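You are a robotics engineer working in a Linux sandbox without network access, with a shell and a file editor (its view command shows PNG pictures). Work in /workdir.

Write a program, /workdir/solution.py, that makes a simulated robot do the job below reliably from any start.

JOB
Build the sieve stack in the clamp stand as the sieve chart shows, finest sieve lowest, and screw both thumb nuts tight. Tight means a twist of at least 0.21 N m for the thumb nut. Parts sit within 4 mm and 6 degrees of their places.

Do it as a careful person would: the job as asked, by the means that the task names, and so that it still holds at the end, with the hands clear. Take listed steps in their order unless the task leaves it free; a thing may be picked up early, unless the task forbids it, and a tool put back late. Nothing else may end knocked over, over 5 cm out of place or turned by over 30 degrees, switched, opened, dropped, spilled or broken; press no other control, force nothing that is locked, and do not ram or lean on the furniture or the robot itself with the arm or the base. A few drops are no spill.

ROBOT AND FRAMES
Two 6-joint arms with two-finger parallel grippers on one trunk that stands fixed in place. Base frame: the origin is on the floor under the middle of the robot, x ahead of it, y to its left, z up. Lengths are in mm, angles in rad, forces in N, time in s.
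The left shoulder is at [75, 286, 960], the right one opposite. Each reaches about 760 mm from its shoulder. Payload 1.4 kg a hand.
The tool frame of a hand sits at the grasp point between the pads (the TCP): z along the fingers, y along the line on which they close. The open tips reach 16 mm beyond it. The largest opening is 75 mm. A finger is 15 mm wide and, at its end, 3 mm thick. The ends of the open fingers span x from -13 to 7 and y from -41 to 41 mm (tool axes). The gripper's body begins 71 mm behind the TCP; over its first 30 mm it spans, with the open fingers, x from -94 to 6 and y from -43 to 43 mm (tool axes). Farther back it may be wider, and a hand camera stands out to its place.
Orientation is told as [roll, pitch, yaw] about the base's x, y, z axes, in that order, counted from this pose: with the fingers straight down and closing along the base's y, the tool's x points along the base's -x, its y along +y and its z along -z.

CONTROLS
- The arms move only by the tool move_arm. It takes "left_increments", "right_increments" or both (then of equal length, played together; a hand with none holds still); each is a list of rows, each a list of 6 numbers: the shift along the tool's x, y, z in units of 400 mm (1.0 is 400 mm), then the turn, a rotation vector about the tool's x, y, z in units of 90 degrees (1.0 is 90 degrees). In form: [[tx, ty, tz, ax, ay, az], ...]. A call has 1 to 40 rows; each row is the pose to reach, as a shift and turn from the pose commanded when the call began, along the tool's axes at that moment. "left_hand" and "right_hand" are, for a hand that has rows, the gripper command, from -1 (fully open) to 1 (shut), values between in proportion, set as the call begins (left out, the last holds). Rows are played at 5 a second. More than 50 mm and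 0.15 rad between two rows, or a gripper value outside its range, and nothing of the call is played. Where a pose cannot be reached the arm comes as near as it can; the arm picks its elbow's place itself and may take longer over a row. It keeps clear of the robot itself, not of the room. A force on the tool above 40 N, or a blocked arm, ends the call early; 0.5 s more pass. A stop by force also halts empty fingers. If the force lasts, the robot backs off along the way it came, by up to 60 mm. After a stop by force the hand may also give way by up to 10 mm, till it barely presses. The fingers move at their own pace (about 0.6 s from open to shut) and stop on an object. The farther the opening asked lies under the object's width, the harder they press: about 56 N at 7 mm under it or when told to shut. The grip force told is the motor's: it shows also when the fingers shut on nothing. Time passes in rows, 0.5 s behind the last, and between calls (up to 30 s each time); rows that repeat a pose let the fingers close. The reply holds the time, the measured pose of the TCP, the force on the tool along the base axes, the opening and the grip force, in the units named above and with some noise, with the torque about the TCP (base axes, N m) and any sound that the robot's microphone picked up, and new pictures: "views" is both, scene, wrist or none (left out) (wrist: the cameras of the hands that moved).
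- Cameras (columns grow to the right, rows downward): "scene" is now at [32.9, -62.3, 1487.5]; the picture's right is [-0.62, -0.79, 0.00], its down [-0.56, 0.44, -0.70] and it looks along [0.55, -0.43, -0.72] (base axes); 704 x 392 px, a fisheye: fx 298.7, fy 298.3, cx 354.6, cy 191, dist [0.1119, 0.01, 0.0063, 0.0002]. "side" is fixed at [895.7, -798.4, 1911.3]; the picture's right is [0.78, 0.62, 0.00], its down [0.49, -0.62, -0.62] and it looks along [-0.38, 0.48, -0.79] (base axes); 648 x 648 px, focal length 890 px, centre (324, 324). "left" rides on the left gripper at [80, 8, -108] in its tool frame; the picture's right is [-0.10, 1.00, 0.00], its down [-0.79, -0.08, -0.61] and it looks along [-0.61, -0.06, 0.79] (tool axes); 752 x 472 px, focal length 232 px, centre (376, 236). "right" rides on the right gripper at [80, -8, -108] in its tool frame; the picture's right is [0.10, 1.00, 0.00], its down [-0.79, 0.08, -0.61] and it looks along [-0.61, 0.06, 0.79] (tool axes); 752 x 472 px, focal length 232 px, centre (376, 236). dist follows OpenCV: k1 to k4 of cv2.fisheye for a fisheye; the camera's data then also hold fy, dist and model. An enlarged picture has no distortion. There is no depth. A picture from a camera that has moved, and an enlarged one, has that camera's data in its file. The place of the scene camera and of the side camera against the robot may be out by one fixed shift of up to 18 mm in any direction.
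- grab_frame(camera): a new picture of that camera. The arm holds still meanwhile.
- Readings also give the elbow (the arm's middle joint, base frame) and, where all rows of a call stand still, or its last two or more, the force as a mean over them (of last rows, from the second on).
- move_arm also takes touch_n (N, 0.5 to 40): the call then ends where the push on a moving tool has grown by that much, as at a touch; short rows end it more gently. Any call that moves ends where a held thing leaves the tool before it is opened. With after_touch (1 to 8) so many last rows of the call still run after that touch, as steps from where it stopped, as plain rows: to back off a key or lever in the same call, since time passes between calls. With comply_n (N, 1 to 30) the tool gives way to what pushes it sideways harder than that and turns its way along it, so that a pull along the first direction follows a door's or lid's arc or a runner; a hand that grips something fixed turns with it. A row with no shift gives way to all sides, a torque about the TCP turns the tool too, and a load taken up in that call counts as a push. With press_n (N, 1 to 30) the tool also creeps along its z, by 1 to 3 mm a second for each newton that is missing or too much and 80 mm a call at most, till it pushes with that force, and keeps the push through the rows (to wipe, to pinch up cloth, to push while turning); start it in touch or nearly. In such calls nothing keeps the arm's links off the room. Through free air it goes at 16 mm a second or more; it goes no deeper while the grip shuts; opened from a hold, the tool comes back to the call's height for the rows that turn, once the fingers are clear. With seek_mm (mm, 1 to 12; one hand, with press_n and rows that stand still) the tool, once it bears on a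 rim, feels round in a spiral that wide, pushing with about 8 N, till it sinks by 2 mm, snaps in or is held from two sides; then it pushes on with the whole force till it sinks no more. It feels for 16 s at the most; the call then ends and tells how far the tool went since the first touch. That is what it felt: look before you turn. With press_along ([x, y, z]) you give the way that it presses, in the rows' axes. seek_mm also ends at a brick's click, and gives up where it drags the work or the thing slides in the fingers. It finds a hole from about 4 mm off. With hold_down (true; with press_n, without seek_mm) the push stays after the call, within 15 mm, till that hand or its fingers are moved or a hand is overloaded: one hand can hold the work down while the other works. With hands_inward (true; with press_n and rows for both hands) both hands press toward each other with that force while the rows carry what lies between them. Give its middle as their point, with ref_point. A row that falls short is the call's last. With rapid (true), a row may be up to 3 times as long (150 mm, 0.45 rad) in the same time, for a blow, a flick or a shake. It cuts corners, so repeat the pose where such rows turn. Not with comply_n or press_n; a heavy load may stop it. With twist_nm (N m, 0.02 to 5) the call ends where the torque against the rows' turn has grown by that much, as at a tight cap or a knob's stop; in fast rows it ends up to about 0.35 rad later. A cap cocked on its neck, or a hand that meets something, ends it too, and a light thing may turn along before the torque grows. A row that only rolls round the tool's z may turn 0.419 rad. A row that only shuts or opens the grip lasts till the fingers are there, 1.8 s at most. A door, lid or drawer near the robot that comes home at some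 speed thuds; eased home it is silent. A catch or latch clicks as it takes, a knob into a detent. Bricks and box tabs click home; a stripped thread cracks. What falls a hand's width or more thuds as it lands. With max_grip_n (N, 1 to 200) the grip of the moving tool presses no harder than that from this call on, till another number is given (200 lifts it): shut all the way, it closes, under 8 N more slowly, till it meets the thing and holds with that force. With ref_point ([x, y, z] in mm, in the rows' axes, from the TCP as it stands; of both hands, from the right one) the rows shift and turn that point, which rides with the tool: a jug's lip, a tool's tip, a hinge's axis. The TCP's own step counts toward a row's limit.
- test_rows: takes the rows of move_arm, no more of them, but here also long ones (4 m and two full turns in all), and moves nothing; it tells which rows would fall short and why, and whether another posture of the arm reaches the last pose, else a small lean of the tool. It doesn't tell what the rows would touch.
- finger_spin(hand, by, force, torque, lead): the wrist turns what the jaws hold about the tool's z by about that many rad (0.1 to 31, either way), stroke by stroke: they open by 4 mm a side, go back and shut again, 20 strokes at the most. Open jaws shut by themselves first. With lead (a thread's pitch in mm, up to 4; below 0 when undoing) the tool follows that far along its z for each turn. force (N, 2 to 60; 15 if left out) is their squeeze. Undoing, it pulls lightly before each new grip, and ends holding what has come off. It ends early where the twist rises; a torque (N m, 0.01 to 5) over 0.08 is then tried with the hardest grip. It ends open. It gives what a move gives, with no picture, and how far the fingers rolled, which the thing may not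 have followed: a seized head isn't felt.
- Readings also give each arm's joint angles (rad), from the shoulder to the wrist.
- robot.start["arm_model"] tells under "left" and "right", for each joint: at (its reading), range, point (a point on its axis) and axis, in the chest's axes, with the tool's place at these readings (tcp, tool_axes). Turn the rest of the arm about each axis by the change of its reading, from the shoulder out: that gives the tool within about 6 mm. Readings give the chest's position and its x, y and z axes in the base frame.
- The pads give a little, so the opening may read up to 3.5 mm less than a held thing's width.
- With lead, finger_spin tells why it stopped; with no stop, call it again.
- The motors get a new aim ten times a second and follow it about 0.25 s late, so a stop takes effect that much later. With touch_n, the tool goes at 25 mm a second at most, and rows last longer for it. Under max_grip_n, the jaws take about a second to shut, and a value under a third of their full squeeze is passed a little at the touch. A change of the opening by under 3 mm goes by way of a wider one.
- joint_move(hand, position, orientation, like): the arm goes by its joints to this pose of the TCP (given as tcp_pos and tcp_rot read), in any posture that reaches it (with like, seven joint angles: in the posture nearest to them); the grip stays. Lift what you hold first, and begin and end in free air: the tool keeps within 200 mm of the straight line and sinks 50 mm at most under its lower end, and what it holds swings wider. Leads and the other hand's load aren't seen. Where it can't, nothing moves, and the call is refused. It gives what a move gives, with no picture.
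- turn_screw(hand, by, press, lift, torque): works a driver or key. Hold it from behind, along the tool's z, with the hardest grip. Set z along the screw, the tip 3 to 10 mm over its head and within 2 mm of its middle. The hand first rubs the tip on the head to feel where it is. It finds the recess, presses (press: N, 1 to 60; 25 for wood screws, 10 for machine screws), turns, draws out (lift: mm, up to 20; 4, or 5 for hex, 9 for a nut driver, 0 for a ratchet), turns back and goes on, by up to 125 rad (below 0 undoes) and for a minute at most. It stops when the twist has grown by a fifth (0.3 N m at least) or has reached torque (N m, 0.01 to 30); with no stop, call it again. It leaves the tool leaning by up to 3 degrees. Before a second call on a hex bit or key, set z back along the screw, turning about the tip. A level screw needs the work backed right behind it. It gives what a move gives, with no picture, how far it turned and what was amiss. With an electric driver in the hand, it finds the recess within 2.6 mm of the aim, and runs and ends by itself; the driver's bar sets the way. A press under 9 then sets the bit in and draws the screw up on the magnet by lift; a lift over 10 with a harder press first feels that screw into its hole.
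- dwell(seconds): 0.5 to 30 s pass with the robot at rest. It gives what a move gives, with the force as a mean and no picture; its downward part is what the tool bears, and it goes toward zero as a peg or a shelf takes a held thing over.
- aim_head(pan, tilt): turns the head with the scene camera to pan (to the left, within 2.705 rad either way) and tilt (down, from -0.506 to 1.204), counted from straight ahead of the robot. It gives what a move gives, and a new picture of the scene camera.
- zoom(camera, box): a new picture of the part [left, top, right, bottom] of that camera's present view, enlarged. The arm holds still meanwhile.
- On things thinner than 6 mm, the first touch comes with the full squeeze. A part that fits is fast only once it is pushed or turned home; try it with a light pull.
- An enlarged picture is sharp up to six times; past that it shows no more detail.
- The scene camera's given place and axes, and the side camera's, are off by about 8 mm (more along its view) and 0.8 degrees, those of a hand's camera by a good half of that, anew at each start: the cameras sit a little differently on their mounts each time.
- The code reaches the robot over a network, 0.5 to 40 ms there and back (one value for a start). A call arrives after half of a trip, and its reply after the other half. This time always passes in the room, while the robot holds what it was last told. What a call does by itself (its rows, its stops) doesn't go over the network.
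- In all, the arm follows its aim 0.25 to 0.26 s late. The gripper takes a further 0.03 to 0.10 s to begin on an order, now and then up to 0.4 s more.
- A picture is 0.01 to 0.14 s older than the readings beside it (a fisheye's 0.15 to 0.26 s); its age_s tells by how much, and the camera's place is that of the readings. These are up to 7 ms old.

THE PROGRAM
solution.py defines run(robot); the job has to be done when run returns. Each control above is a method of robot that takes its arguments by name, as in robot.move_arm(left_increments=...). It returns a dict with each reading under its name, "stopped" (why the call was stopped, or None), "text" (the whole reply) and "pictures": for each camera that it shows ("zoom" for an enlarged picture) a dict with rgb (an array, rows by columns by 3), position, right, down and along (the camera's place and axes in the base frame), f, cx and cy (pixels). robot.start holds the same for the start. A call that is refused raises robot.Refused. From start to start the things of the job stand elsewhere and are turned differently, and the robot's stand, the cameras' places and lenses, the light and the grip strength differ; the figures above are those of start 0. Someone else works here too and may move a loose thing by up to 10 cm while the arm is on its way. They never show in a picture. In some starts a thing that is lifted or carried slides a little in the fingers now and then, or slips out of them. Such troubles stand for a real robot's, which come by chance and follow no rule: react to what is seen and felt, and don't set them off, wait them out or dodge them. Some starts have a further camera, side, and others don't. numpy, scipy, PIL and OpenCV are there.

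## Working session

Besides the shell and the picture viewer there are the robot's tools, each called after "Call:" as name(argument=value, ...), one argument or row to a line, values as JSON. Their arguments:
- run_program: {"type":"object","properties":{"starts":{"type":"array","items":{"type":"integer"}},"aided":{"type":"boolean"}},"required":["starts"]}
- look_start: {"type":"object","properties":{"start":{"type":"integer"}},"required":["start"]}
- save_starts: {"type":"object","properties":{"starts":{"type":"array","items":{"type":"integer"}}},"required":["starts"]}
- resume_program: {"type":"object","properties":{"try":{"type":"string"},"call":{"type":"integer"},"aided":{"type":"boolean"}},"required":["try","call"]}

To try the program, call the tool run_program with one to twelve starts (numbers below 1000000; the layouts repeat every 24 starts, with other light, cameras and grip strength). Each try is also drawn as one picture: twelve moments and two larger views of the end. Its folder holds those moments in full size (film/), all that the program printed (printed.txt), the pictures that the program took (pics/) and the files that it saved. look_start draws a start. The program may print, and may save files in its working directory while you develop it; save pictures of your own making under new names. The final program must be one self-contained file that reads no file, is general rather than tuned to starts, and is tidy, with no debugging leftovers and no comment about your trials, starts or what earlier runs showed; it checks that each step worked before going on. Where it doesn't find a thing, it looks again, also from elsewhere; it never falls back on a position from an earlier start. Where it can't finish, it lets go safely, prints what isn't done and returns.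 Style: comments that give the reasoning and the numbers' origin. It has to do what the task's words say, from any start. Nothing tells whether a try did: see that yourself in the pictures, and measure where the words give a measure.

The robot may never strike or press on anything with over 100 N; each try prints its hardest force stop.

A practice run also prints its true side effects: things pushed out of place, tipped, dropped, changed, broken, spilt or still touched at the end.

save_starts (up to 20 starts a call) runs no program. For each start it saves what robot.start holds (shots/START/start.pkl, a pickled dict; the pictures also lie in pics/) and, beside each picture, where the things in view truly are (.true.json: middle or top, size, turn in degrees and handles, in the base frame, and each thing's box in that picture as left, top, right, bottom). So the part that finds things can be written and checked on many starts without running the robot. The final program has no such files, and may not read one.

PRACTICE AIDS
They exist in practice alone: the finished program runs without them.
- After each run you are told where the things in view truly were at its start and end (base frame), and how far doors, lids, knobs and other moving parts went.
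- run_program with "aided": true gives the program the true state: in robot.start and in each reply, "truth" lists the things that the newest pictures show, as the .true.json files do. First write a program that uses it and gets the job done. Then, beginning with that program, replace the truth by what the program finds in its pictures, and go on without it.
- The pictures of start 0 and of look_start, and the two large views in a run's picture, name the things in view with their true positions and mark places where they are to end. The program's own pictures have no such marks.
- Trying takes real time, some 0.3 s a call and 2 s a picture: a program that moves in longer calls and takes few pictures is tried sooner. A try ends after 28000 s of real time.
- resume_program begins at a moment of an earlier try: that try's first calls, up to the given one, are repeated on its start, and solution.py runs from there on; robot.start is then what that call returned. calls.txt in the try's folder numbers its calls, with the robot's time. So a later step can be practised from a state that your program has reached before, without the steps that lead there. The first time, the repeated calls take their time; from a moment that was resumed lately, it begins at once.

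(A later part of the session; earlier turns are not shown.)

View /tmp/s.png

```bash
cd /workdir; ls; md5sum sol_051.py solution.py; wc -l src/*.py; cat src/g_job.py
```

```text
__pycache__
data
dev
mont.py
pics
runs
shots
sol_051.py
solution.py
src
src_old1
src_old10
src_old11
src_old12
src_old13
src_old2
src_old3
src_old4
src_old5
src_old6
src_old7
src_old8
src_old9
start0
089f29b392ac4b48ccdd898c2cb69692  sol_051.py
c9862a1464e305a5c9a247589bf825fc  solution.py
    88 src/a_base.py
   201 src/b_shapes.py
   204 src/c_vision.py
   243 src/d_survey.py
   336 src/e_arm.py
   188 src/f_plan.py
   580 src/g_job.py
   236 src/h_nuts.py
    54 src/i_run.py
  2130 total
# ---------------------------------------------------------------------------
# Building the stack.
# ---------------------------------------------------------------------------

# Each part's seat in the stand's frame, in the chart's order.
SEATS = ([(name, (PLATE_TOP + level * PITCH) * Z) for level, name in enumerate(BANDS)]
         + [("lid", LID_SEAT * Z), ("bar", BAR_SEAT * Z)]
         + [(name, x * X + z * Z) for name, z in (("sleeve", SLEEVE_SEAT), ("nut", THREAD_START))
            for x in (-ROD_X, ROD_X)])

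# How far over its seat a part is still engaged with what is under it.
ENGAGED = {SIEVE: SPIGOT, LID: SPIGOT, BAR: ROD_TOP - BAR_SEAT, SLEEVE: ROD_TOP - SLEEVE_SEAT,
           NUT: ROD_TOP - THREAD_START}
PLAY = 0.8  # about this far a fitted part can slide on the one under it


class Job:
    """What is known of the bench, and the steps that fit the parts."""

    def __init__(self, robot):
        self.robot = robot
        self.arms = left, right = Arm(robot, "left"), Arm(robot, "right")
        left.other, right.other = right, left
        self.working = None  # the arm that is not parked
        self.bench = None
        self.stand = None  # its shape grows with each part that is fitted
        self.at_stand = {}  # each arm's offset and skew when it last saw the stand
        self.to_fit = list(SEATS)
        self.fitted = []  # the parts on their seats, with poses in the stand's frame
        self.riders = []  # those of them that count to the stand's shape
        self.loose = []
        self.last_left = None  # a part where it was last brought, in the stand's frame
        self.empty = []  # places where a hand has looked in vain for the part that is due
        self.troubled = False  # whether the present step has failed before
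        self.spots = []  # where the parts stood at first, the sieves first: places that surely are bench
        self.first_tiles = None  # the head's pictures from that time

    # -- getting about --

    def posts(self, without=None):
        return posts_of(self.known(without))

    def facing(self):
        """The heading that goes in between the rods."""
        return wrap(bearing(self.stand.pose[1][:, 1]), np.pi)

    def travel(self, arm, goal):
        if self.working not in (None, arm):
            self.park(self.working)
        self.working, arm.free_height = arm, 0
        arm.move(*arm.route(goal, self.posts(), self.bench or 0), step=25)

    def park(self, arm):
        """Beside the shoulder, out of the head camera's view and of the other arm's way."""
        pose = np.array([170, 450 * arm.side, 1000]) - arm.offset, hand_axes(54 * DEG * arm.side, 0)
        self.travel(arm, pose)
        self.working = None

    def park_all(self):
        for arm in self.arms:
            self.park(arm)

    def back_out(self):
        """After a step has failed: lift the hand free, and put its load back where it was taken."""
        arm = self.working
        if arm:
            arm.rise()
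            if arm.holding():
                pose, arm.offset, arm.skew = arm.taken_at
                self.set_down(arm, pose)

    # -- looking --

    def head_tiles(self, pan):
        """Enlarged pictures of the bench; 130 px of the fisheye are about 350 mm there."""
        picture = self.robot.aim_head(pan=pan, tilt=0.95)["pictures"]["scene"]
        tiles = []
        for x, y in itertools.product((380, 600), (300, 40, -220, -480)):
            middle = np.clip(fisheye_pixel(picture, np.array([x, y, BENCH_HEIGHTS.mean()])), 66,
                             np.array(picture["rgb"].shape[1::-1]) - 66)
            box = np.r_[middle - 65, middle + 65].astype(int).tolist()
            tiles.append(View.of(self.robot.zoom(camera="scene", box=box)["pictures"]["zoom"]))
        return tiles

    def survey(self):
        """Find the stand and all parts that are not yet fitted, and let each hand find the stand."""
        self.park_all()
        for pan in (-0.12, 0.15, -0.4):
            tiles = self.head_tiles(pan)
            self.bench = self.bench if self.stand else bench_height(tiles)
            for seen in find_parts(tiles, self.bench, ["stand"], []):
                # With its x always to the left, each seat stays the same from look to look.
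                self.stand = Part("stand", STAND, standing(seen.pose[0], bearing(seen.pose[1][:, 0]) % np.pi))
            if self.stand:
                break
        else:
            raise Trouble("the stand is not to be seen")
        self.assemble()
        self.loose = find_parts(tiles, self.bench, [name for name, _ in self.to_fit], [self.stand, *self.empty])
        if not self.spots:
            self.spots, self.first_tiles = [p.pose[0] for p in self.loose], tiles
        looks = [tiles]
        for arm in self.arms:
            if not arm.calibrated:
                arm.calibrate_camera()
            self.meet_stand(arm)
            if self.last_left and not any(map(self.on_stand, self.loose)):
                self.look_where_left(arm)
            if self.missing():
                looks.append(self.look_from_hand(arm))
        due = self.to_fit and self.to_fit[0][0]
        if due == "bar":
            self.look_for_fallen_bar(tiles)
        elif due in self.missing():
            self.look_for_fallen(due, looks)

    def known(self, without=None):
        return [p for p in [self.stand, *self.loose, *self.empty] if p and p is not without]

    def missing(self):
        return list((Counter(name for name, _ in self.to_fit) - Counter(p.name for p in self.loose)).elements())

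    def assemble(self, without=None):
        self.riders = [part for part in self.fitted if part is not without]
        self.stand.shape = STAND
        for part in self.riders:
            self.stand.shape = self.stand.shape.joined(part.shape, part.pose[0], PLAY)

    def meet_stand(self, arm):
        """A look at the whole stand, from so far that no error of the arm matters; if need be, from several sides."""
        arm.offset, arm.skew = np.zeros(3), LEVEL
        poses = [(self.stand.pose[0] - 150 * ahead(yaw) + 150 * Z, hand_axes(yaw, 50 * DEG))
                 for yaw in -arm.side * np.array([0, 20, 40]) * DEG]
        for pose in sorted(poses, key=lambda pose: -min(arm.reach([pose]), 15)):
            self.travel(arm, pose)
            with contextlib.suppress(Trouble):
                self.sight_stand(arm, 45, angle=9 * DEG)
                self.sight_stand(arm, 10, angle=3 * DEG)
                return
            arm.offset, arm.skew = np.zeros(3), LEVEL
        raise Trouble(f"the {arm.name} hand's camera does not find the stand from any side")

    def look_where_left(self, arm):
        """The part that was brought last may be on the stand. If there
        then is one too many of its kind, the least clear one was a mistake."""
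        part = Part(self.last_left.name, self.last_left.shape, compose(self.stand.pose, self.last_left.pose))
        if self.sight_on_stand(arm, part):
            surplus = part.name not in self.missing()
            self.loose.append(part)
            if surplus:
                self.loose.remove(min((p for p in self.loose if p.name == part.name), key=lambda p: p.support))

    def look_from_hand(self, arm):
        """Look for the missing parts from beside the stand, past what may hide them from the head."""
        beside = self.stand.pose[0] + 150 * arm.side * Y
        self.travel(arm, (beside - 130 * X + 160 * Z, hand_axes(0, 10 * DEG)))
        self.sight_stand(arm, 30)
        tiles = [arm.view(beside + [(x, y, 0)], 90) for x, y in itertools.product((-100, 80), (-110, 110))]
        self.loose += find_parts(tiles, self.bench, self.missing(), self.known())
        return tiles

    def likelihood(self, fit):
        """The support of a find, lessened behind the stand, where other gear offers outlines of all kinds."""
        return fit.support and fit.support - 0.001 * max(0, (fit.pose[0] - self.stand.pose[0])[0] - 60)

    def look_for_fallen(self, name, looks):
        """A part that is not seen standing may lie on its side. A hand
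        will look closer, so even a faint likeness is worth noting."""
        shape = SHAPES[name]
        fits = [find_fallen(tiles, self.bench, shape, self.known()) for tiles in looks]
        fit = max(fits, key=self.likelihood)
        if self.likelihood(fit) > SPOTTED - 0.06:
            self.loose.append(Part(name, shape, fit.pose, fit.support))
        else:
            self.empty = []

    def look_for_fallen_bar(self, tiles):
        """Unless the bar is on the stack, a clearly better find replaces the one that lies flat on the bench."""
        fallen = find_fallen_bar(tiles, self.first_tiles, self.bench, self.stand)
        bars = [p for p in self.loose if p.name == "bar"]
        if fallen.support > SURE and not any(self.on_stack(p.pose) or p.support > fallen.support - 0.05 for p in bars):
            self.loose = [p for p in self.loose if p not in bars] + [fallen]

    def hiding(self, arm, part):
        """What may hide a part from the hand's camera."""
        return arm.in_the_way() + [(p.shape, p.pose) for p in self.known(part)
                                   if norm(flat(p.pose[0] - part.pose[0])) < 150]

    def sight_rest(self, part):
        """Look from close over a part on the bench which way up it lies. The
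        hand's height, last seen at the stand, may be off by a good cm here."""
        place = flat(part.pose[0]) + self.bench * Z
        over = End(place + 2 * HOVER * Z, None, [(0, 0)], self.posts(part) + (0, 0, 0, 15))
        way = plan_carry(self.arms, NUT, over, over, self.bench, np.arange(0, 51, 5) * DEG)
        self.travel(way.arm, compose(standing(over.position, way.pick_yaw), grip_on(NUT, way.tilt)))
        way.arm.set_opening(WIDEST)
        view = way.arm.view(place + [(0, 0, 10)], 25 + WAISTS[part.shape][1])
        fit = find_fallen([view], self.bench, part.shape, self.known(part), self.hiding(way.arm, part), 13)
        if self.likelihood(fit) < SPOTTED:
            raise Trouble(f"what looked like the {part.name} is something else")
        part.pose = fit.pose

    def sight_part(self, arm, part, reach, find=locate_widening):
        """Look at a loose part and bring the hand's pose and the part's into agreement. Standing on the
        bench it is level, so any lean is the hand's; otherwise it may lean by 7 degrees more than was thought."""
        view = arm.view(arm.outline(part.shape, part.pose), reach + 3)
        level = not self.on_stand(part) and not part.fallen()
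        fit = find(view, part.shape, part.pose, reach, (2.5 if level or part.shape in BARS else 7) * DEG,
                   (1 + reach / 8) * DEG * (part.shape in BARS), self.hiding(arm, part))
        if fit.support < chance_support(part.shape):
            raise Trouble(f"the {part.name} is not where it was seen before")
        # The height and up to 12 mm sideways are the arm's error; more means that the part lies elsewhere.
        shift = flat(fit.pose[0] - part.pose[0])
        part.pose = moved(part.pose, shift - at_most(shift, 12))
        if part.shape in BARS:
            swivel = turn(Z * (bearing(fit.pose[1][:, 0]) - bearing(part.pose[1][:, 0])))
            part.pose = part.pose[0], swivel @ part.pose[1]
        arm.correct(fit.pose if level else (fit.pose[0], part.pose[1]), part.pose)

    def sight_stand(self, arm, reach, seat=None, angle=1.5 * DEG):
        """Look at the stand, all of it or the level of one seat. Corrects the hand's
        pose by the stand, notes where its parts have slid to, and returns the picture."""
        stand = self.stand
        points = arm.outline(stand.shape, stand.pose)
        if seat:
            points = points[np.abs(points[:, 2] - seat[0][2] + 10) < 55]
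        if arm.held:
            points = np.r_[points, arm.outline(arm.held.shape, compose(arm.pose, arm.hold))]
        others, bands = self.hiding(arm, stand), [part.name for part in self.riders if part.shape is SIEVE]
        for _ in range(2):  # in the first picture the hand may still have been swinging
            view = arm.view(points, reach)
            fit = locate_widening(view, stand.shape, stand.pose, reach, angle, angle, others)
            if levels := levels_off(view, fit.pose, bands):
                fit = locate(view, stand.shape, compose(fit.pose, (levels * PITCH * Z, LEVEL)), 6, angle, angle, others)
            # A stack's lettering and many rims lend chance some more support.
            if fit.support > chance_support(STAND) + 0.04 * len(bands[:3]):
                break
        else:
            raise Trouble(f"the {arm.name} hand's camera does not find the stand")
        arm.correct(fit.pose, stand.pose)
        view.eye, view.axes = arm.camera_pose()
        self.at_stand[arm] = arm.offset, arm.skew
        if fit.support > SURE:
            for number, part in enumerate(self.riders, len(STAND.bodies)):
                stand.shape.places[number] += fit.slides[number]
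                part.pose = moved(part.pose, fit.slides[number])
        return view

    def sight_load(self, arm, reach, view=None):
        """See how the part lies in the fingers; it may have slid since the last look."""
        part, guess = arm.held, compose(arm.pose, arm.hold)
        if not arm.holding():
            raise Trouble(f"the {part.name} is not in the fingers, which read {arm.gap:.0f} mm")
        # Size tells distance, and only a close-up gives the size of a small part well enough.
        if not view or part.shape in (SLEEVE, NUT):
            view = arm.view(arm.outline(part.shape, guess), reach + 6)
        fit = locate_widening(view, part.shape, guess, reach, reach * DEG, reach / 3 * DEG * (part.shape in BARS),
                              [(gripper(arm.gap), arm.pose), (self.stand.shape, self.stand.pose)])
        if fit.support < chance_support(part.shape):
            raise Trouble(f"the {part.name} does not lie in the fingers as it was taken")
        if part.shape is SLEEVE:
            # Black between black fingers, it hardly shows its size. Its middle keeps the distance that it had.
            seen, known = (pose[0] + 8 * pose[1][:, 2] - view.eye for pose in (fit.pose, guess))
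            fit.pose = moved(fit.pose, norm(known) * unit(seen) - seen)
        arm.hold = compose(inverse(arm.pose), fit.pose)

    def sight_fit(self, arm, seat):
        """How far the held part is from its seat: the bar at the worse of its holes, all else at its axis."""
< truncated lines 307-336 >
..., draw the part back by so much and lift it."""
        def before(distance):
            return moved(compose(part.pose, grip), distance * approach)

        def glance():
            # So near, the hand may hide and shade the part; the look before is then good to 2 mm.
            with contextlib.suppress(Trouble):
                self.sight_part(arm, part, 5, locate)

        arm.set_opening(openings[0])
        self.travel(arm, before(HOVER + 10))
        arm.free_height = before(0)[0][2] + HOVER + 10
        if self.on_stand(part):
            # A touch may push it off, so the hand is lined up while the fingertips are still 15 mm short of it.
            self.sight_stand(arm, 20)
            arm.settle(before(HOVER), 2, 3)
        self.sight_part(arm, part, 8 if self.on_stand(part) else 25)
        arm.settle(before(28), 1.5, 4)
        self.sight_part(arm, part, 7)
        arm.move(before(14), before(0))
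        glance()
        arm.settle(before(0), 1.2, 1.2)
        if norm(before(0)[0] - arm.pose[0]) > 5:
            raise Trouble(f"the {arm.name} hand does not get to the {part.name}")
        glance()
        self.loose.remove(part)
        if part.shape in BARS:
            part.pose = in_line(part.pose, arm.pose)
        back = -draw * ahead(heading(arm.pose[1]))
        arm.held, arm.hold, arm.openings = part, compose(inverse(arm.pose), part.pose), openings
        arm.taken_at = moved(part.pose, back), arm.offset, arm.skew
        # A soft first touch lets the part right itself between the pads without a jolt.
        arm.set_opening(openings[1], 10)
        arm.play([arm.aim], max_grip_n=200)
        if draw:
            arm.move(moved(arm.pose, 5 * Z), moved(arm.pose, 5 * Z + back), step=6)
        arm.rise()
        self.sight_load(arm, 6)

    def set_down(self, arm, pose):
        """Stand the load at this pose and lift the hand clear of it. That goes
        by feel, except for the bar on the lid's knob, where it must balance."""
        part, goal = arm.held, arm.carrying(pose)
        self.travel(arm, moved(goal, HOVER * Z))
        arm.free_height = goal[0][2] + HOVER + 10
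        if part.shape is BAR and self.on_stack(pose):
            self.lower_onto(arm, pose, 0)
        else:
            arm.lower(moved(goal, -20 * Z))
        self.release(arm, pose)
        if part.shape is EDGEWISE and part.fallen():
            # It leans on the lower finger, and falls flat, 16 mm farther on, as that is drawn away.
            aside = unit(flat(pose[1][:, 2]))
            arm.move(moved(arm.pose, 35 * aside + 8 * Z), step=6)
            part.shape, part.pose = BAR, standing(pose[0] + 16 * aside, bearing(pose[1][:, 0]))
        arm.rise()

    def release(self, arm, pose):
        part, arm.held = arm.held, None
        part.pose = pose
        self.loose.append(part)
        self.note_left(part, pose)
        arm.set_opening(arm.openings[0])

    def stand_up(self, part):
        """A hand at the bench can tilt by 90 degrees or so, so a part that
        lies upside down is first set on its side, and then taken anew."""
        opening = min(WAISTS[part.shape][1] + 22, WIDEST)
        for _ in range(5):
            try:
                self.sight_rest(part)
                if not part.fallen():
                    return
                arm, hand, place, axes = plan_turn(self.arms, part, opening, self.spots, self.posts(part), self.bench)
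            except Trouble:
                # The place is passed over, but only for a while, as the part may be there after all.
                nothing = Part("nothing", Shape([], 1.0, [(0, 0, 12, 8)]), (flat(part.pose[0]) + self.bench * Z, LEVEL))
                self.empty = [*self.empty[-2:], nothing]
                raise
            approach = unit(Z - hand[1][2, 1] * hand[1][:, 1])
            self.take(arm, part, compose(inverse(part.pose), hand), approach, (opening, 0))
            self.set_down(arm, resting(part.shape, axes @ arm.hold[1], place))
        raise Trouble(f"the {part.name} does not come to stand upright")

    def note_left(self, part, pose):
        at = compose(inverse(self.stand.pose), pose)
        self.last_left = Part(part.name, part.shape, at) if self.on_stand(Part(part.name, part.shape, pose)) else None

    def bring_over(self, arm, seat, engaged):
        """Hold the part level and 4 mm clear over its seat. The joints' play moves
        it by a mm or so at each step, so the demand eases from look to look."""
        self.sight_fit(arm, seat)
        for tolerance in np.linspace(0.8, 1.9, 11) * {NUT: 1, BAR: 1.2}.get(arm.held.shape, 1.4):
            arm.settle(arm.carrying(moved(seat, (engaged + 4) * Z)), 0.8, 2)
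            if norm(self.sight_fit(arm, seat)[:2]) < tolerance:
                return
        raise Trouble(f"the {arm.held.name} does not come to rest over its seat")

    def lower_onto(self, arm, seat, engaged):
        """Lower the part till it is surely guided and can drop the last bit by itself; pressed home it
        would shift the stack or rock the bar. What the camera judges least well is distance: a round part
        looks a mm too near, the bar 0.6 mm too far, and one that catches is tried nearer and farther."""
        shape, catch = arm.held.shape, engaged
        bias, step = {BAR: (0.6, 0.7), NUT: (-1, -1.2)}.get(shape, (-1, -1.7))
        # The bar can still catch on the rods' shoulders, 17 mm over its seat.
        guided = 12 if shape is BAR and engaged else max(2.5, 0.55 * engaged)
        for farther in bias + step * np.array([0, 1, -1, 2, 0, -1]):
            aim = moved(seat, farther * ahead(heading(arm.pose[1])))
            self.bring_over(arm, aim, catch)
            arm.free_height = arm.pose[0][2] + 8 + engaged - catch
            arm.lower(arm.carrying(moved(aim, engaged / 10 * Z)))
            miss = self.sight_fit(arm, aim)
            if not self.fitted and miss[2] > 2:
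                # Unlike a sieve, the stand's ring does not shift to meet the pan, which is slid in on its chamfer.
                arm.move(arm.carrying(moved(aim, -at_most(miss, 5))))
                arm.move(arm.pose)
                miss = self.sight_fit(arm, aim)
            if miss[2] < guided and norm(miss[:2]) < 6:
                return
            if shape is BAR and miss[2] < engaged - 15 and norm(miss[:2]) < 6:
                catch = ROD_SHOULDER - BAR_SEAT  # it stays on the rods for the next try
            else:
                catch = engaged
                arm.rise()
        raise Trouble(f"the {arm.held.name} stops {norm(miss):.0f} mm from its seat")

    def set_on_stand(self, carry, position, engaged):
        arm, part = carry.arm, carry.arm.held
        arm.offset, arm.skew = self.at_stand[arm]
        seat, level = standing(position, carry.place_yaw), carry.tilt in LEVEL_TILTS
        if not level:
            seat = position, arm.leaning(moved(seat, (engaged + 4) * Z))

        def over(height, back=0):
            return arm.carrying(moved(seat, height * Z - back * ahead(self.facing())))

        (back, height), *stages = LEVEL_WAY if level else [(70, engaged + 22)]
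        self.travel(arm, over(height, back))
        self.sight_load(arm, 5, self.sight_stand(arm, 20, angle=2 * DEG))
        for back, height in stages:
            arm.settle(over(height, back), 4, 4)
            self.sight_stand(arm, 10)
        arm.settle(over(engaged + 13, back), 6, 4)
        arm.move(over(engaged + 12))
        arm.free_height = over(engaged + 12)[0][2]
        self.note_left(part, seat)
        try:
            self.lower_onto(arm, seat, engaged)
            self.release(arm, seat)
        finally:
            self.withdraw(arm, part.shape, level)

    def withdraw(self, arm, shape, level):
        """Leave the stand straight backward, which is free even if the stand has been pushed.
        A level hand, which lies along the rods' line, leaves over their tips as it came."""
        if arm.holding() or level:
            arm.rise()
        elif shape is SIEVE:
            # Tilting on by 4 degrees wins back the reach that rising costs.
            arm.settle((arm.pose[0] + LIFT_OUT * Z, arm.pose[1] @ turn(-4 * DEG * Y)), 4, 4)
        back = -RETREAT * ahead(self.facing() if level else heading(arm.pose[1]))
        arm.move(moved(arm.pose, 6 * Z), moved(arm.pose, 6 * Z + back))
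        arm.free_height = 0

    # -- choosing the way --

    def fit_next(self):
        name, at = self.to_fit[0]
        position = compose(self.stand.pose, (at, LEVEL))[0]
        if SHAPES[name] in (SIEVE, LID) and self.fitted:
            # The play in the sieve below is used to bring the stack back to the stand's axis.
            aside = flat(self.stand.pose[1] @ self.fitted[-1].pose[0])
            position = position + aside - at_most(aside, PLAY)
        candidates = [p for p in self.loose if p.name == name]
        if not candidates:
            raise Trouble(f"the {name} is not to be seen")
        # One that is left on the stand must be put right before another of its kind comes.
        candidates = [p for p in candidates if self.on_stand(p)] or candidates
        part = candidates[0]
        if self.troubled and part.shape in RESTS and not self.on_stand(part):
            for candidate in candidates:
                self.stand_up(candidate)
        if not self.sits(part, position):
            carry, part = (self.carry_for_bar if name == "bar" else self.carry_for)(candidates, position)
            self.pick(carry, part)
            self.set_on_stand(carry, position, ENGAGED[part.shape])
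            if not (self.sight_on_stand(carry.arm, part) and self.sits(part, position)):
                raise Trouble(f"the {name} does not sit on its seat")
        self.loose.remove(part)
        seen = compose(inverse(self.stand.pose), part.pose)[0]
        self.fitted.append(Part(name, part.shape, (at + at_most(flat(seen - at), 2.5), LEVEL)))
        self.last_left, self.empty = None, []
        self.to_fit.pop(0)
        for arm in self.arms:
            arm.tilts_tried.clear()
        self.assemble()

    def sits(self, part, position):
        """A part that has missed its rim or rod stands at least 3 mm too high, leans
        by 6 degrees or lies over 10 mm aside; a bar may also lie across the rods' line."""
        miss = part.pose[0] - position
        across = part.shape is BAR and abs(part.pose[1][:, 0] @ self.stand.pose[1][:, 1]) > 0.1
        return abs(miss[2]) < 2.2 and norm(miss) < 7 and lean(part.pose[1]) < 5 * DEG and not across

    def on_stand(self, part):
        return part.pose[0][2] > self.bench + PLATE_TOP / 2 and not part.fallen()

    def on_stack(self, pose):
        return pose[0][2] > self.bench + LID_SEAT

    def end_at(self, part, position=None):
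        """Where a part is taken, or another position for it. The hand's camera
        is not on the rods there, so they are given 8 mm more room."""
        along, posts = bearing(part.pose[1][:, 0]), self.posts(part)
        if not self.on_stand(part):
            posts[posts[:, 3] < 5, 3] += 8
        return End(part.pose[0] if position is None else position,
                   (along, along + np.pi) if part.shape is BAR else None, ((0, 0), (0, 28), (0, HOVER + 10)), posts)

    def carry_for(self, candidates, position):
        """The easiest carry to a seat, and its part. Where no arm reaches both, the
        part is first stood on a free spot from which the other arm can take it."""
        shape = candidates[0].shape
        yaws = self.facing() + np.arange(-24, 25, 4) * DEG if shape in (SIEVE, LID) else None
        posts, high = self.posts(), ENGAGED[shape] + 13
        under = (norm(posts[:, :2] - position[:2]) < posts[:, 3] + 30) & (posts[:, 3] > 5)
        seat = End(position, yaws, ((0, -2), (0, high), (RETREAT, high)), posts[~under])
        direct, part = max(((plan_carry(self.arms, shape, self.end_at(p), seat, self.bench), p) for p in candidates),
                           key=lambda option: option[0].ease)
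        relays = []
        for spot in self.spots[:len(BANDS)] if direct.ease < 4 else ():
            if all(norm(spot - p.pose[0]) > 80 for p in [self.stand, *self.loose]):
                stop = self.end_at(part, spot)
                legs = [plan_carry(self.arms, shape, *ends, self.bench)
                        for ends in ((self.end_at(part), stop), (stop, seat))]
                relays.append((together([leg.ease for leg in legs]), spot, legs))
        ease, spot, legs = max(relays, key=lambda relay: relay[0], default=(-np.inf, None, None))
        if ease < direct.ease + 2:
            return direct, part
        self.pick(legs[0], part)
        self.set_down(legs[0].arm, standing(spot, legs[0].place_yaw))
        return legs[1], part

    def carry_for_bar(self, candidates, position):
        """Only a nearly level hand can hold the bar along the rods' line over their tips, and
        such a hand cannot reach down to the bench. So the bar is first laid on the lid's knob,
        across the rods' line. Returns the carry from there onto the rods."""
        bar, = candidates
        posts, facing = self.posts(bar), self.facing()
        stations = (0, ENGAGED[BAR] + 15), (0, 10), (RETREAT, 10)
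        across = facing + np.arange(-40, 41, 10) * DEG

        def onto_rods(*yaws):
            rods = End(position, (facing - 90 * DEG, facing + 90 * DEG), stations[:2] + LEVEL_WAY[:1], posts, facing)
            return plan_carry(self.arms, BAR, End(position, yaws, stations, posts), rods, self.bench, LEVEL_TILTS)

        def onto_knob(yaw):
            return plan_carry(self.arms, BAR, self.end_at(bar), End(position, [yaw], stations[1:], posts), self.bench)

        def easiest():
            return max(((onto_knob(yaw), onto_rods(yaw)) for yaw in across),
                       key=lambda pair: together([carry.ease for carry in pair]))

        if self.on_stack(bar.pose):
            return onto_rods(*self.end_at(bar).yaws), bar
        lay, thread = easiest()
        if self.troubled and (lay.ease < 2 or bar.shape is EDGEWISE or self.on_stand(bar)):
            self.fetch(bar, End(position, across[::2], stations[1:], posts))
            lay, thread = easiest()
        self.pick(lay, bar)
        self.set_on_stand(lay, position, 0)
        return thread, bar

    def fetch(self, bar, knob):
        """Lay a bar that has fallen awkwardly flat on a free spot. Lifted beside the stack it could catch
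        under a rim, so from the plate it is first drawn out till its far end is 45 mm short of the axis."""
        arm, opening, hand, pose = plan_fetch(self.arms, bar, self.spots, self.end_at(bar), knob, self.bench)
        beyond = (bar.pose[0] - self.stand.pose[0]) @ ahead(heading(hand[1])) + BAR_END
        draw = max(0, beyond + 45) if self.on_stand(bar) else 0
        self.take(arm, bar, compose(inverse(bar.pose), hand), Z, (opening, 0), draw)
        self.set_down(arm, pose)
```

```bash
cd /workdir; sed -n 266,312p src/g_job.py; cat src/f_plan.py; diff <(cat src_old13/*.py) <(cat src/*.py) | head -150
```

```text
    def sight_fit(self, arm, seat):
        """How far the held part is from its seat: the bar at the worse of its holes, all else at its axis."""
        holes = np.outer((-ROD_X, ROD_X) if arm.held.shape is BAR else 0, X)
        self.sight_load(arm, 3, self.sight_stand(arm, 7, seat))
        position, axes = compose(arm.pose, arm.hold)
        misses = position - seat[0] + holes @ (axes - seat[1]).T
        return max(flat(misses), key=norm) + misses[:, 2].max() * Z

    def sight_on_stand(self, arm, part):
        """Whether a part that was left on the stand is there, or surely seen to have stuck
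        on its way down. It is given the pose in which it is seen."""
        tilt, yaw = (3 * DEG, 3 * DEG) if part.shape is BAR else (7 * DEG, 0)
        view = self.sight_stand(arm, 12, part.pose)
        for up in np.arange(0, ENGAGED[part.shape], 10):
            fit = locate(view, part.shape, moved(part.pose, up * Z), 6, tilt, yaw, self.hiding(arm, part))
            if fit.support > (SURE if up else chance_support(part.shape)):
                part.pose, part.support = fit.pose, fit.support
                return True
        return False

    # -- carrying --

    def pick(self, carry, part):
        carry.arm.tilts_tried.append(carry.tilt)
        part.pose = standing(part.pose[0], carry.pick_yaw)
        # A level hand comes in along the bar, from beyond its end, and sees it from below.
        approach = -1.8 * ahead(carry.pick_yaw) if carry.tilt in LEVEL_TILTS else Z
        self.take(carry.arm, part, grip_on(part.shape, carry.tilt), approach, GRIPS[part.shape][:2])

    def take(self, arm, part, grip, approach, openings, draw=0):
        """Come from this direction to grip, the hand's pose in
        the part's frame, draw the part back by so much and lift it."""
        def before(distance):
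            return moved(compose(part.pose, grip), distance * approach)

        def glance():
            # So near, the hand may hide and shade the part; the look before is then good to 2 mm.
            with contextlib.suppress(Trouble):
                self.sight_part(arm, part, 5, locate)

        arm.set_opening(openings[0])
        self.travel(arm, before(HOVER + 10))
        arm.free_height = before(0)[0][2] + HOVER + 10
        if self.on_stand(part):
            # A touch may push it off, so the hand is lined up while the fingertips are still 15 mm short of it.
            self.sight_stand(arm, 20)
# ---------------------------------------------------------------------------
# Planning: which arm takes a part, and how the hand is turned at both ends.
# ---------------------------------------------------------------------------

# For each shape: the opening that leaves it free, the one that holds it, and the
# fingertips' height on it. A sieve is held from inside by spreading the fingers:
# around it they would not pass between the rods.
Grip = namedtuple("Grip", "free holding height")
GRIPS = {SIEVE: Grip(15, 42, 8.5), LID: Grip(48, 0, 10.5), BAR: Grip(48, 0, 2.5), EDGEWISE: Grip(30, 0, 11),
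         SLEEVE: Grip(44, 0, 3.5), NUT: Grip(50, 0, 3.5)}
ASKEW_OPENING = 70.0  # passes a bar that lies 36 degrees askew
TOPPLING = 42 * DEG  # a bar on its narrow side falls flat once it leans by over 27 degrees
TIP_CORNER = 7, 0, 16  # in the tool frame, between the fingertips' lowest corners

# The top of the stand is in reach of a tilted hand only, but beyond 52 degrees
# the camera under the hand would meet the bench.
BENCH_TILTS = np.arange(32, 53, 2) * DEG
LEVEL_TILTS = np.arange(76, 93, 2) * DEG
TILT_RANGE = -37 * DEG, 48 * DEG  # for turning a part up; farther backward, the knuckles would meet the bench
# The height and the width of the place where a fallen part is taken.
WAISTS = {SIEVE: (18, 58), LID: (6, 58), SLEEVE: (8, 20), NUT: (10, 28)}
HOVER = 45.0  # this far over a part the fingertips clear it, wherever it truly is
RETREAT = 80.0  # this far back the fingertips are clear of the stand and the bar
LIFT_OUT = 27.0  # takes the fingertips 5 mm over the rim of the sieve that they were in
AMPLE = 14.0  # more ease than this gains nothing
# A level hand's camera looks upward, and sees enough of the stand to find it only from
# below the bar's seat. It then keeps it in sight in these short stages (back, up).
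LEVEL_WAY = (80, -25), (70, -10), (60, 27), (35, 50)


def grip_on(shape, tilt):
    """The hand's pose in the frame of a part that it holds, heading along the part's x.
    The fingertips' lowest corners lie on the part's axis, so the pads bear along its height."""
    axes = hand_axes(0, tilt)
    position = GRIPS[shape].height * Z - axes @ TIP_CORNER
    if shape is SIEVE:
        position[0] = -1.0  # the fingers' edges then meet the rim evenly, ahead and behind
    elif tilt in LEVEL_TILTS:
        position[0] = -22.0  # keeps the bar's near end out of the gripper's body
    return position, axes


def standing(position, yaw):
    return position, turn(Z * yaw)


def together(eases):
    """The ease of a whole: a little under that of its tightest spot, so that the others count too."""
    return AMPLE - norm(AMPLE - np.minimum(eases, AMPLE))


class Carry:
    """A way to move a part: ease is the room, in mm, that its tightest spot leaves."""

    def __init__(self, ease, arm, tilt, pick_yaw, place_yaw):
        self.ease, self.arm, self.tilt, self.pick_yaw, self.place_yaw = ease, arm, tilt, pick_yaw, place_yaw


class End:
    """One end of a carry: the part's position, the hand's possible headings (any, if None), the stations (back, up)
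    about it that the hand must reach, the posts around it, and the way in, where that is not the hand's heading."""

    def __init__(self, position, yaws, stations, posts, way_in=None):
        self.position, self.yaws, self.stations, self.posts, self.way_in = position, yaws, stations, posts, way_in

    def best_yaw(self, arm, shape, tilt, bench):
        """(ease, yaw) of the best heading. 33 mm of stretch and 9 mm of clearance
        are ample, and then the heading straight out from the shoulder wins."""
        straight = bearing(self.position - arm.base)
        options = []
        for yaw in straight + np.arange(-70, 71, 7) * DEG if self.yaws is None else self.yaws:
            hand = compose(standing(self.position, yaw), grip_on(shape, tilt))
            way_in = ahead(yaw if self.way_in is None else self.way_in)
            poses = [moved(hand, up * Z - back * way_in) for back, up in self.stations]
            if self.way_in is not None:
                # Turned sideways, the hand tilts some degrees otherwise than now, and each costs 5 mm of stretch.
                poses.append((poses[0][0], hand_axes(yaw, tilt - 3 * DEG)))
            reach = arm.reach(poses)
            room = arm.clearances(poses, max(GRIPS[shape][:2]) - 6, self.posts, bench).min() if reach > -10 else 0
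            options.append((together([0.7 * (reach - 3), 1.6 * room]) - 2 * abs(wrap(yaw - straight)), yaw))
        return max(options)


def plan_carry(arms, shape, pick, place, bench, tilts=BENCH_TILTS):
    """The easiest way from one end to the other. The part stays level, so the tilt is the same at both."""
    carries = []
    for arm, tilt in itertools.product(arms, tilts):
        eases, yaws = zip(*(end.best_yaw(arm, shape, tilt, bench) for end in (pick, place)))
        # Between equals, a moderate tilt, the nearer arm and a way that has not yet failed are preferred.
        ease = (together(eases) - 0.2 * abs(tilt - tilts[3]) / DEG
                + 0.005 * arm.side * (pick.position - place.position)[1]
                - 1.5 * sum(abs(tilt - tried) < 3 * DEG for tried in arm.tilts_tried))
        carries.append(Carry(ease, arm, tilt, *yaws))
    return max(carries, key=lambda carry: carry.ease)


def in_line(pose, hand):
    """The pose into which a bar is turned as the jaws of a hand shut on it."""
    pivot = hand[0] + hand[1] @ TIP_CORNER
    swivel = turn(Z * wrap(heading(hand[1]) - bearing(pose[1][:, 0]), np.pi))
    return pivot + swivel @ (pose[0] - pivot), swivel @ pose[1]


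def plan_fetch(arms, bar, spots, pick, knob, bench):
    """(arm, its opening and pose at the bar, a better pose for the bar). A bar that has fallen may lie
    where no hand gets in line with its middle. It is then taken nearer to an end, or askew."""
    def ease(arm, opening, hand, hold):
        poses, load = [moved(hand, up * Z) for _, up in pick.stations], hold and (bar.shape, hold)
        reach = arm.reach(poses)
        room = arm.clearances(poses, opening, pick.posts, bench, load).min() if reach > 0 else -np.inf
        return together([0.7 * (reach - 3), room])

    def grips(arm, tilt):
        for along, yaw in itertools.product(np.linspace(-64, 64, 7), np.r_[-36:37:12, 144:217:12] * DEG):
            askew = abs(wrap(yaw, np.pi))
            opening = np.interp(askew, (0, 36 * DEG), (GRIPS[bar.shape].free, ASKEW_OPENING))
            hand = compose(compose(bar.pose, standing(along * X, yaw)), grip_on(bar.shape, tilt))
            hold = compose(inverse(hand), in_line(bar.pose, hand))
            # Only a bar that is swivelled needs room itself. The farthest and the most skewed grip each cost 2 mm.
            at_bar = ease(arm, opening, hand, hold if askew > DEG else None)
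            yield at_bar - abs(along) / 30 - askew / (18 * DEG), opening, hand, hold

    places, options = [], []
    for spot, yaw in itertools.product(spots, np.array([-30, 0, 30, 90]) * DEG):
        line = spot + np.outer(np.linspace(-60, 60, 9), ahead(yaw))
        if (norm(line[:, None, :2] - pick.posts[:, :2]) - pick.posts[:, 3]).min() > 32:  # room to fall flat
            end = End(spot, (yaw, yaw + np.pi), pick.stations, pick.posts)
            onward = plan_carry(arms, BAR, end, knob, bench, BENCH_TILTS[1::3]).ease
            places += [(onward, (spot, turn(Z * (yaw + about)) @ turn(X * roll))) for about in (0, np.pi)
                       for roll in ((-TOPPLING, TOPPLING) if bar.shape is EDGEWISE else (0,))]
    # Beside the stack, the knuckles pass only at the greatest of these tilts.
    for arm, tilt in itertools.product(arms, np.arange(7, 58, 10) * DEG):
        at_bar, opening, hand, hold = max(grips(arm, tilt), key=lambda grip: grip[0])
        for onward, pose in places if at_bar > -10 else ():
            at_place = ease(arm, opening, compose(pose, inverse(hold)), hold)
            options.append((together([at_bar, at_place, onward]), arm, opening, hand, pose))
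    best, *fetch = max(options, key=lambda option: option[0], default=[-np.inf])
    if best < -15:
        raise Trouble("the bar lies where no hand gets at it")
    return fetch


def turning_place(arm, opening, spots, posts):
    """(ease, place, yaw): a free place amid the spots, if possible 60 mm from the
    nearest to the bench's edge, and a heading at which the hand can tilt both ways there."""
    options, front = [(-np.inf, None, None)], min(spot[0] for spot in spots)
    for a, b in itertools.combinations_with_replacement(spots, 2):
        place = (a + b) / 2
        free = (norm(posts[:, :2] - place[:2]) - posts[:, 3]).min() > 35
        for yaw in bearing(place - arm.base) + np.array([-100, -85, -70, 70, 85, 100]) * DEG if free else ():
            poses = [(place + up * Z, hand_axes(yaw, tilt)) for up in (15, 70) for tilt in np.linspace(*TILT_RANGE, 3)]
            if (reach := arm.reach(poses)) > 5 and (room := arm.clearances(poses, opening, posts, 0).min()) > 5:
                options.append((together([0.7 * reach, 0.4 * room, (place[0] - front) / 6 + 4]), place, yaw))
    return max(options, key=lambda option: option[0])


def grips_across(arm, part, opening, bench):
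    """The poses in which a hand can take a fallen part across its waist without touching
    the bench, each with the tilt that the hand would have if the part were upright."""
    balls = hand_balls(arm.side, opening)
    lowest = bench + 1 + balls[:, 3] + 2 * DEG * norm(balls[:, :3])  # the hand's tilt is good to 2 degrees
    waist = part.pose[0] + WAISTS[part.shape][0] * part.pose[1][:, 2]
    for yaw, tilt in itertools.product(np.arange(0, 360, 15) * DEG, np.arange(-180, 180, 3) * DEG):
        axes = part.pose[1] @ hand_axes(yaw, tilt)
        position = waist - axes @ (1, 0, 11)  # 5 mm within the pads on all sides
        lift = (lowest - position[2] - balls[:, :3] @ axes[2]).max(initial=0)
        if lift < 5.5:
            yield (position + lift * Z, axes), wrap(tilt, np.pi) if part.shape is SLEEVE else tilt


def plan_turn(arms, part, opening, spots, posts, bench):
    """(arm, its pose at the part, a place, its axes there) for
    the turn that brings a fallen part nearest to upright."""
    options = []
    for arm in arms:
        ease, place, yaw = turning_place(arm, opening, spots, posts)
        for hand, tilt in grips_across(arm, part, opening, bench) if place is not None else ():
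            poses = [hand, moved(hand, (HOVER + 10) * Z)]
            if (reach := arm.reach(poses)) > 3 and (room := arm.clearances(poses, opening, posts, 0).min()) > 2:
                final = np.clip(tilt, *TILT_RANGE)
                # 5 degrees of lean that are left cost as much as a mm of room, and so do 5 of the jaws' slope.
                cost = (abs(tilt - final) + abs(hand[1][2, 1])) / (5 * DEG)
                options.append((together([ease, 0.7 * reach, room]) - cost, arm, hand, place, hand_axes(yaw, final)))
    if not options:
        raise Trouble(f"the {part.name} has fallen over where no hand can turn it up")
    return max(options, key=lambda option: option[0])[1:]


246c246
< ROD_X, ROD_TOP, PLATE_TOP = 58.0, 246.0, 14.0
---
> ROD_X, BAR_END, ROD_TOP, PLATE_TOP = 58.0, 72.0, 246.0, 14.0
259c259,260
< STAND = Shape([ROD, ROD, Block((149.5, 75, 12)), RING], 2.5,
---
> PLATE = Block((149.5, 75, 12))
> STAND = Shape([ROD, ROD, PLATE, RING], 2.5,
267c268,271
< BAR = Shape([Block((144, 24, 12), [(-ROD_X, 5.15), (ROD_X, 5.15)])], 2.0, [(x, 0, 14, 12) for x in range(-60, 61, 15)])
---
> BAR = Shape([Block((2 * BAR_END, 24, 12), [(-ROD_X, 5.15), (ROD_X, 5.15)])], 2.0,
>             [(x, 0, 14, 12) for x in range(-60, 61, 15)])
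> EDGEWISE = Shape([Block((2 * BAR_END, 12, 24))], 2.0, [(x, 0, 8, 24) for x in range(-66, 67, 11)])
> BARS = BAR, EDGEWISE  # lying flat, and on its narrow side
293c297
< PLAIN = (BAR, SLEEVE, NUT)  # small or straight outlines are the most easily mistaken
---
> PLAIN = (*BARS, SLEEVE, NUT)  # small or straight outlines are the most easily mistaken
506c510,511
< FACES = {SIEVE: (29, 0), STAND: (16, np.pi), BAR: (12, np.pi), LID: (8, 0), NUT: (15, 0), SLEEVE: (16, 0)}
---
> FACES = {SIEVE: (29, 0), STAND: (16, np.pi), BAR: (12, np.pi), EDGEWISE: (24, np.pi),
>          LID: (8, 0), NUT: (15, 0), SLEEVE: (16, 0)}
684c689
<     for rest in RESTS.get(shape, ()):
---
>     for rest in RESTS[shape]:
700a706,736
> def bedded(pose, stand, eye):
>     """The true pose of a bar that seems to lie at this one on the bench. With its middle over the
>     stand's plate it lies on that, and with only an end over it, it leans on the plate's edge."""
>     along = np.linspace(-BAR_END, BAR_END, 37)
>     line = (pose[0] + np.outer(along, pose[1][:, 0]) - stand[0]) @ stand[1]
>     over = along[(np.abs(line[:, :2]) < PLATE.half[:2]).all(1)]
>     if not len(over):
>         return pose
>     edge = min(over, key=abs)
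>     slope = np.sign(edge) * PLATE_TOP / (BAR_END + abs(edge))
>     sight = eye - pose[0]
>     return pose[0] + (PLATE_TOP - slope * edge) * sight / sight[2], pose[1] @ turn(-Y * slope)
> 
> 
> def find_fallen_bar(tiles, first_tiles, bench, stand):
>     """The likeliest find of a bar that may lie on either side, and wholly or partly on the stand's plate.
>     Any stripe on the bench looks much like it, so the edges that the first pictures had are left out."""
>     view = plan_view(tiles, bench)
>     old = [cv2.dilate(edges, np.ones((3, 3))) for edges in plan_view(first_tiles, bench).edge_maps(PLAN_SCALE)]
>     maps = np.maximum(view.edge_maps(PLAN_SCALE) - old, 0)
>     others, finds = [(stand.shape, stand.pose)], []
>     for shape in BARS:
>         for _, seen in spot(view, maps, shape, bench, 20):
>             pose = bedded(seen, stand.pose, view.eye)
>             fit = refine(view, shape, pose, pose, (3, 3, 0.1, 0, 0, 0.03), others)
>             # The less of the outline the stand leaves in view, the more easily chance supports it.
>             shown, whole = (len(shape.edges(fit.pose, view.eye, hiding)[0]) for hiding in (others, ()))
>             finds.append(Part("bar", shape, fit.pose, fit.support * np.sqrt(shown / whole)))
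>     return max(finds, key=lambda bar: bar.support)
> 
> 
1045c1081
< GRIPS = {SIEVE: Grip(15, 42, 8.5), LID: Grip(48, 0, 10.5), BAR: Grip(48, 0, 2.5),
---
> GRIPS = {SIEVE: Grip(15, 42, 8.5), LID: Grip(48, 0, 10.5), BAR: Grip(48, 0, 2.5), EDGEWISE: Grip(30, 0, 11),
1047a1084
> TOPPLING = 42 * DEG  # a bar on its narrow side falls flat once it leans by over 27 degrees
1073c1110
<     elif tilt > BENCH_TILTS[-1]:
---
>     elif tilt in LEVEL_TILTS:
1140,1143c1177,1180
<     """(arm, its pose at the bar, a better pose for the bar). A bar that has fallen may lie where
<     no hand gets in line with its middle. It is then taken nearer to an end, or askew."""
<     def ease(arm, hand, hold):
<         poses = [moved(hand, up * Z) for _, up in pick.stations]
---
>     """(arm, its opening and pose at the bar, a better pose for the bar). A bar that has fallen may lie
>     where no hand gets in line with its middle. It is then taken nearer to an end, or askew."""
>     def ease(arm, opening, hand, hold):
>         poses, load = [moved(hand, up * Z) for _, up in pick.stations], hold and (bar.shape, hold)
1145c1182
<         room = arm.clearances(poses, ASKEW_OPENING, pick.posts, bench, (BAR, hold)).min() if reach > 0 else -np.inf
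---
>         room = arm.clearances(poses, opening, pick.posts, bench, load).min() if reach > 0 else -np.inf
1149,1150c1186,1189
<         for along, yaw in itertools.product(range(-50, 51, 25), np.r_[-36:37:12, 144:217:12] * DEG):
<             hand = compose(compose(bar.pose, standing(along * X, yaw)), grip_on(BAR, tilt))
---
>         for along, yaw in itertools.product(np.linspace(-64, 64, 7), np.r_[-36:37:12, 144:217:12] * DEG):
>             askew = abs(wrap(yaw, np.pi))
>             opening = np.interp(askew, (0, 36 * DEG), (GRIPS[bar.shape].free, ASKEW_OPENING))
>             hand = compose(compose(bar.pose, standing(along * X, yaw)), grip_on(bar.shape, tilt))
1152,1153c1191,1193
<             # The farthest and the most skewed grip each cost 2 mm of room.
<             yield ease(arm, hand, hold) - abs(along) / 25 - abs(wrap(yaw, np.pi)) / (18 * DEG), hand, hold
---
>             # Only a bar that is swivelled needs room itself. The farthest and the most skewed grip each cost 2 mm.
>             at_bar = ease(arm, opening, hand, hold if askew > DEG else None)
>             yield at_bar - abs(along) / 30 - askew / (18 * DEG), opening, hand, hold
1158c1198
<         if (norm(line[:, None, :2] - pick.posts[:, :2]) - pick.posts[:, 3]).min() > 22:  # 10 mm beside the bar
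---
>         if (norm(line[:, None, :2] - pick.posts[:, :2]) - pick.posts[:, 3]).min() > 32:  # room to fall flat
1160,1165c1200,1208
<             places.append((plan_carry(arms, BAR, end, knob, bench, BENCH_TILTS[1::3]).ease, spot, yaw))
<     for arm, tilt in itertools.product(arms, np.arange(4, 53, 12) * DEG):
<         at_bar, hand, hold = max(grips(arm, tilt), key=lambda grip: grip[0])
<         for (onward, spot, yaw), about in itertools.product(places, (0, np.pi)) if at_bar > -10 else ():
<             pose = standing(spot, yaw + about)
<             options.append((together([at_bar, ease(arm, compose(pose, inverse(hold)), hold), onward]), arm, hand, pose))
---
>             onward = plan_carry(arms, BAR, end, knob, bench, BENCH_TILTS[1::3]).ease
>             places += [(onward, (spot, turn(Z * (yaw + about)) @ turn(X * roll))) for about in (0, np.pi)
>                        for roll in ((-TOPPLING, TOPPLING) if bar.shape is EDGEWISE else (0,))]
>     # Beside the stack, the knuckles pass only at the greatest of these tilts.
>     for arm, tilt in itertools.product(arms, np.arange(7, 58, 10) * DEG):
>         at_bar, opening, hand, hold = max(grips(arm, tilt), key=lambda grip: grip[0])
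>         for onward, pose in places if at_bar > -10 else ():
>             at_place = ease(arm, opening, compose(pose, inverse(hold)), hold)
>             options.append((together([at_bar, at_place, onward]), arm, opening, hand, pose))
1252a1296
>         self.first_tiles = None  # the head's pictures from that time
1316c1360,1361
<         self.spots = self.spots or [p.pose[0] for p in self.loose]
---
>         if not self.spots:
>             self.spots, self.first_tiles = [p.pose[0] for p in self.loose], tiles
1326,1327c1371,1375
<         if self.to_fit and self.to_fit[0][0] in self.missing():
<             self.look_for_fallen(self.to_fit[0][0], looks)
---
>         due = self.to_fit and self.to_fit[0][0]
>         if due == "bar":
>             self.look_for_fallen_bar(tiles)
>         elif due in self.missing():
>             self.look_for_fallen(due, looks)
1388a1437,1443
>     def look_for_fallen_bar(self, tiles):
>         """Unless the bar is on the stack, a clearly better find replaces the one that lies flat on the bench."""
>         fallen = find_fallen_bar(tiles, self.first_tiles, self.bench, self.stand)
>         bars = [p for p in self.loose if p.name == "bar"]
>         if fallen.support > SURE and not any(self.on_stack(p.pose) or p.support > fallen.support - 0.05 for p in bars):
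>             self.loose = [p for p in self.loose if p not in bars] + [fallen]
> 
1413,1414c1468,1469
<         fit = find(view, part.shape, part.pose, reach, (2.5 if level or part.shape is BAR else 7) * DEG,
<                    (1 + reach / 8) * DEG * (part.shape is BAR), self.hiding(arm, part))
---
>         fit = find(view, part.shape, part.pose, reach, (2.5 if level or part.shape in BARS else 7) * DEG,
```

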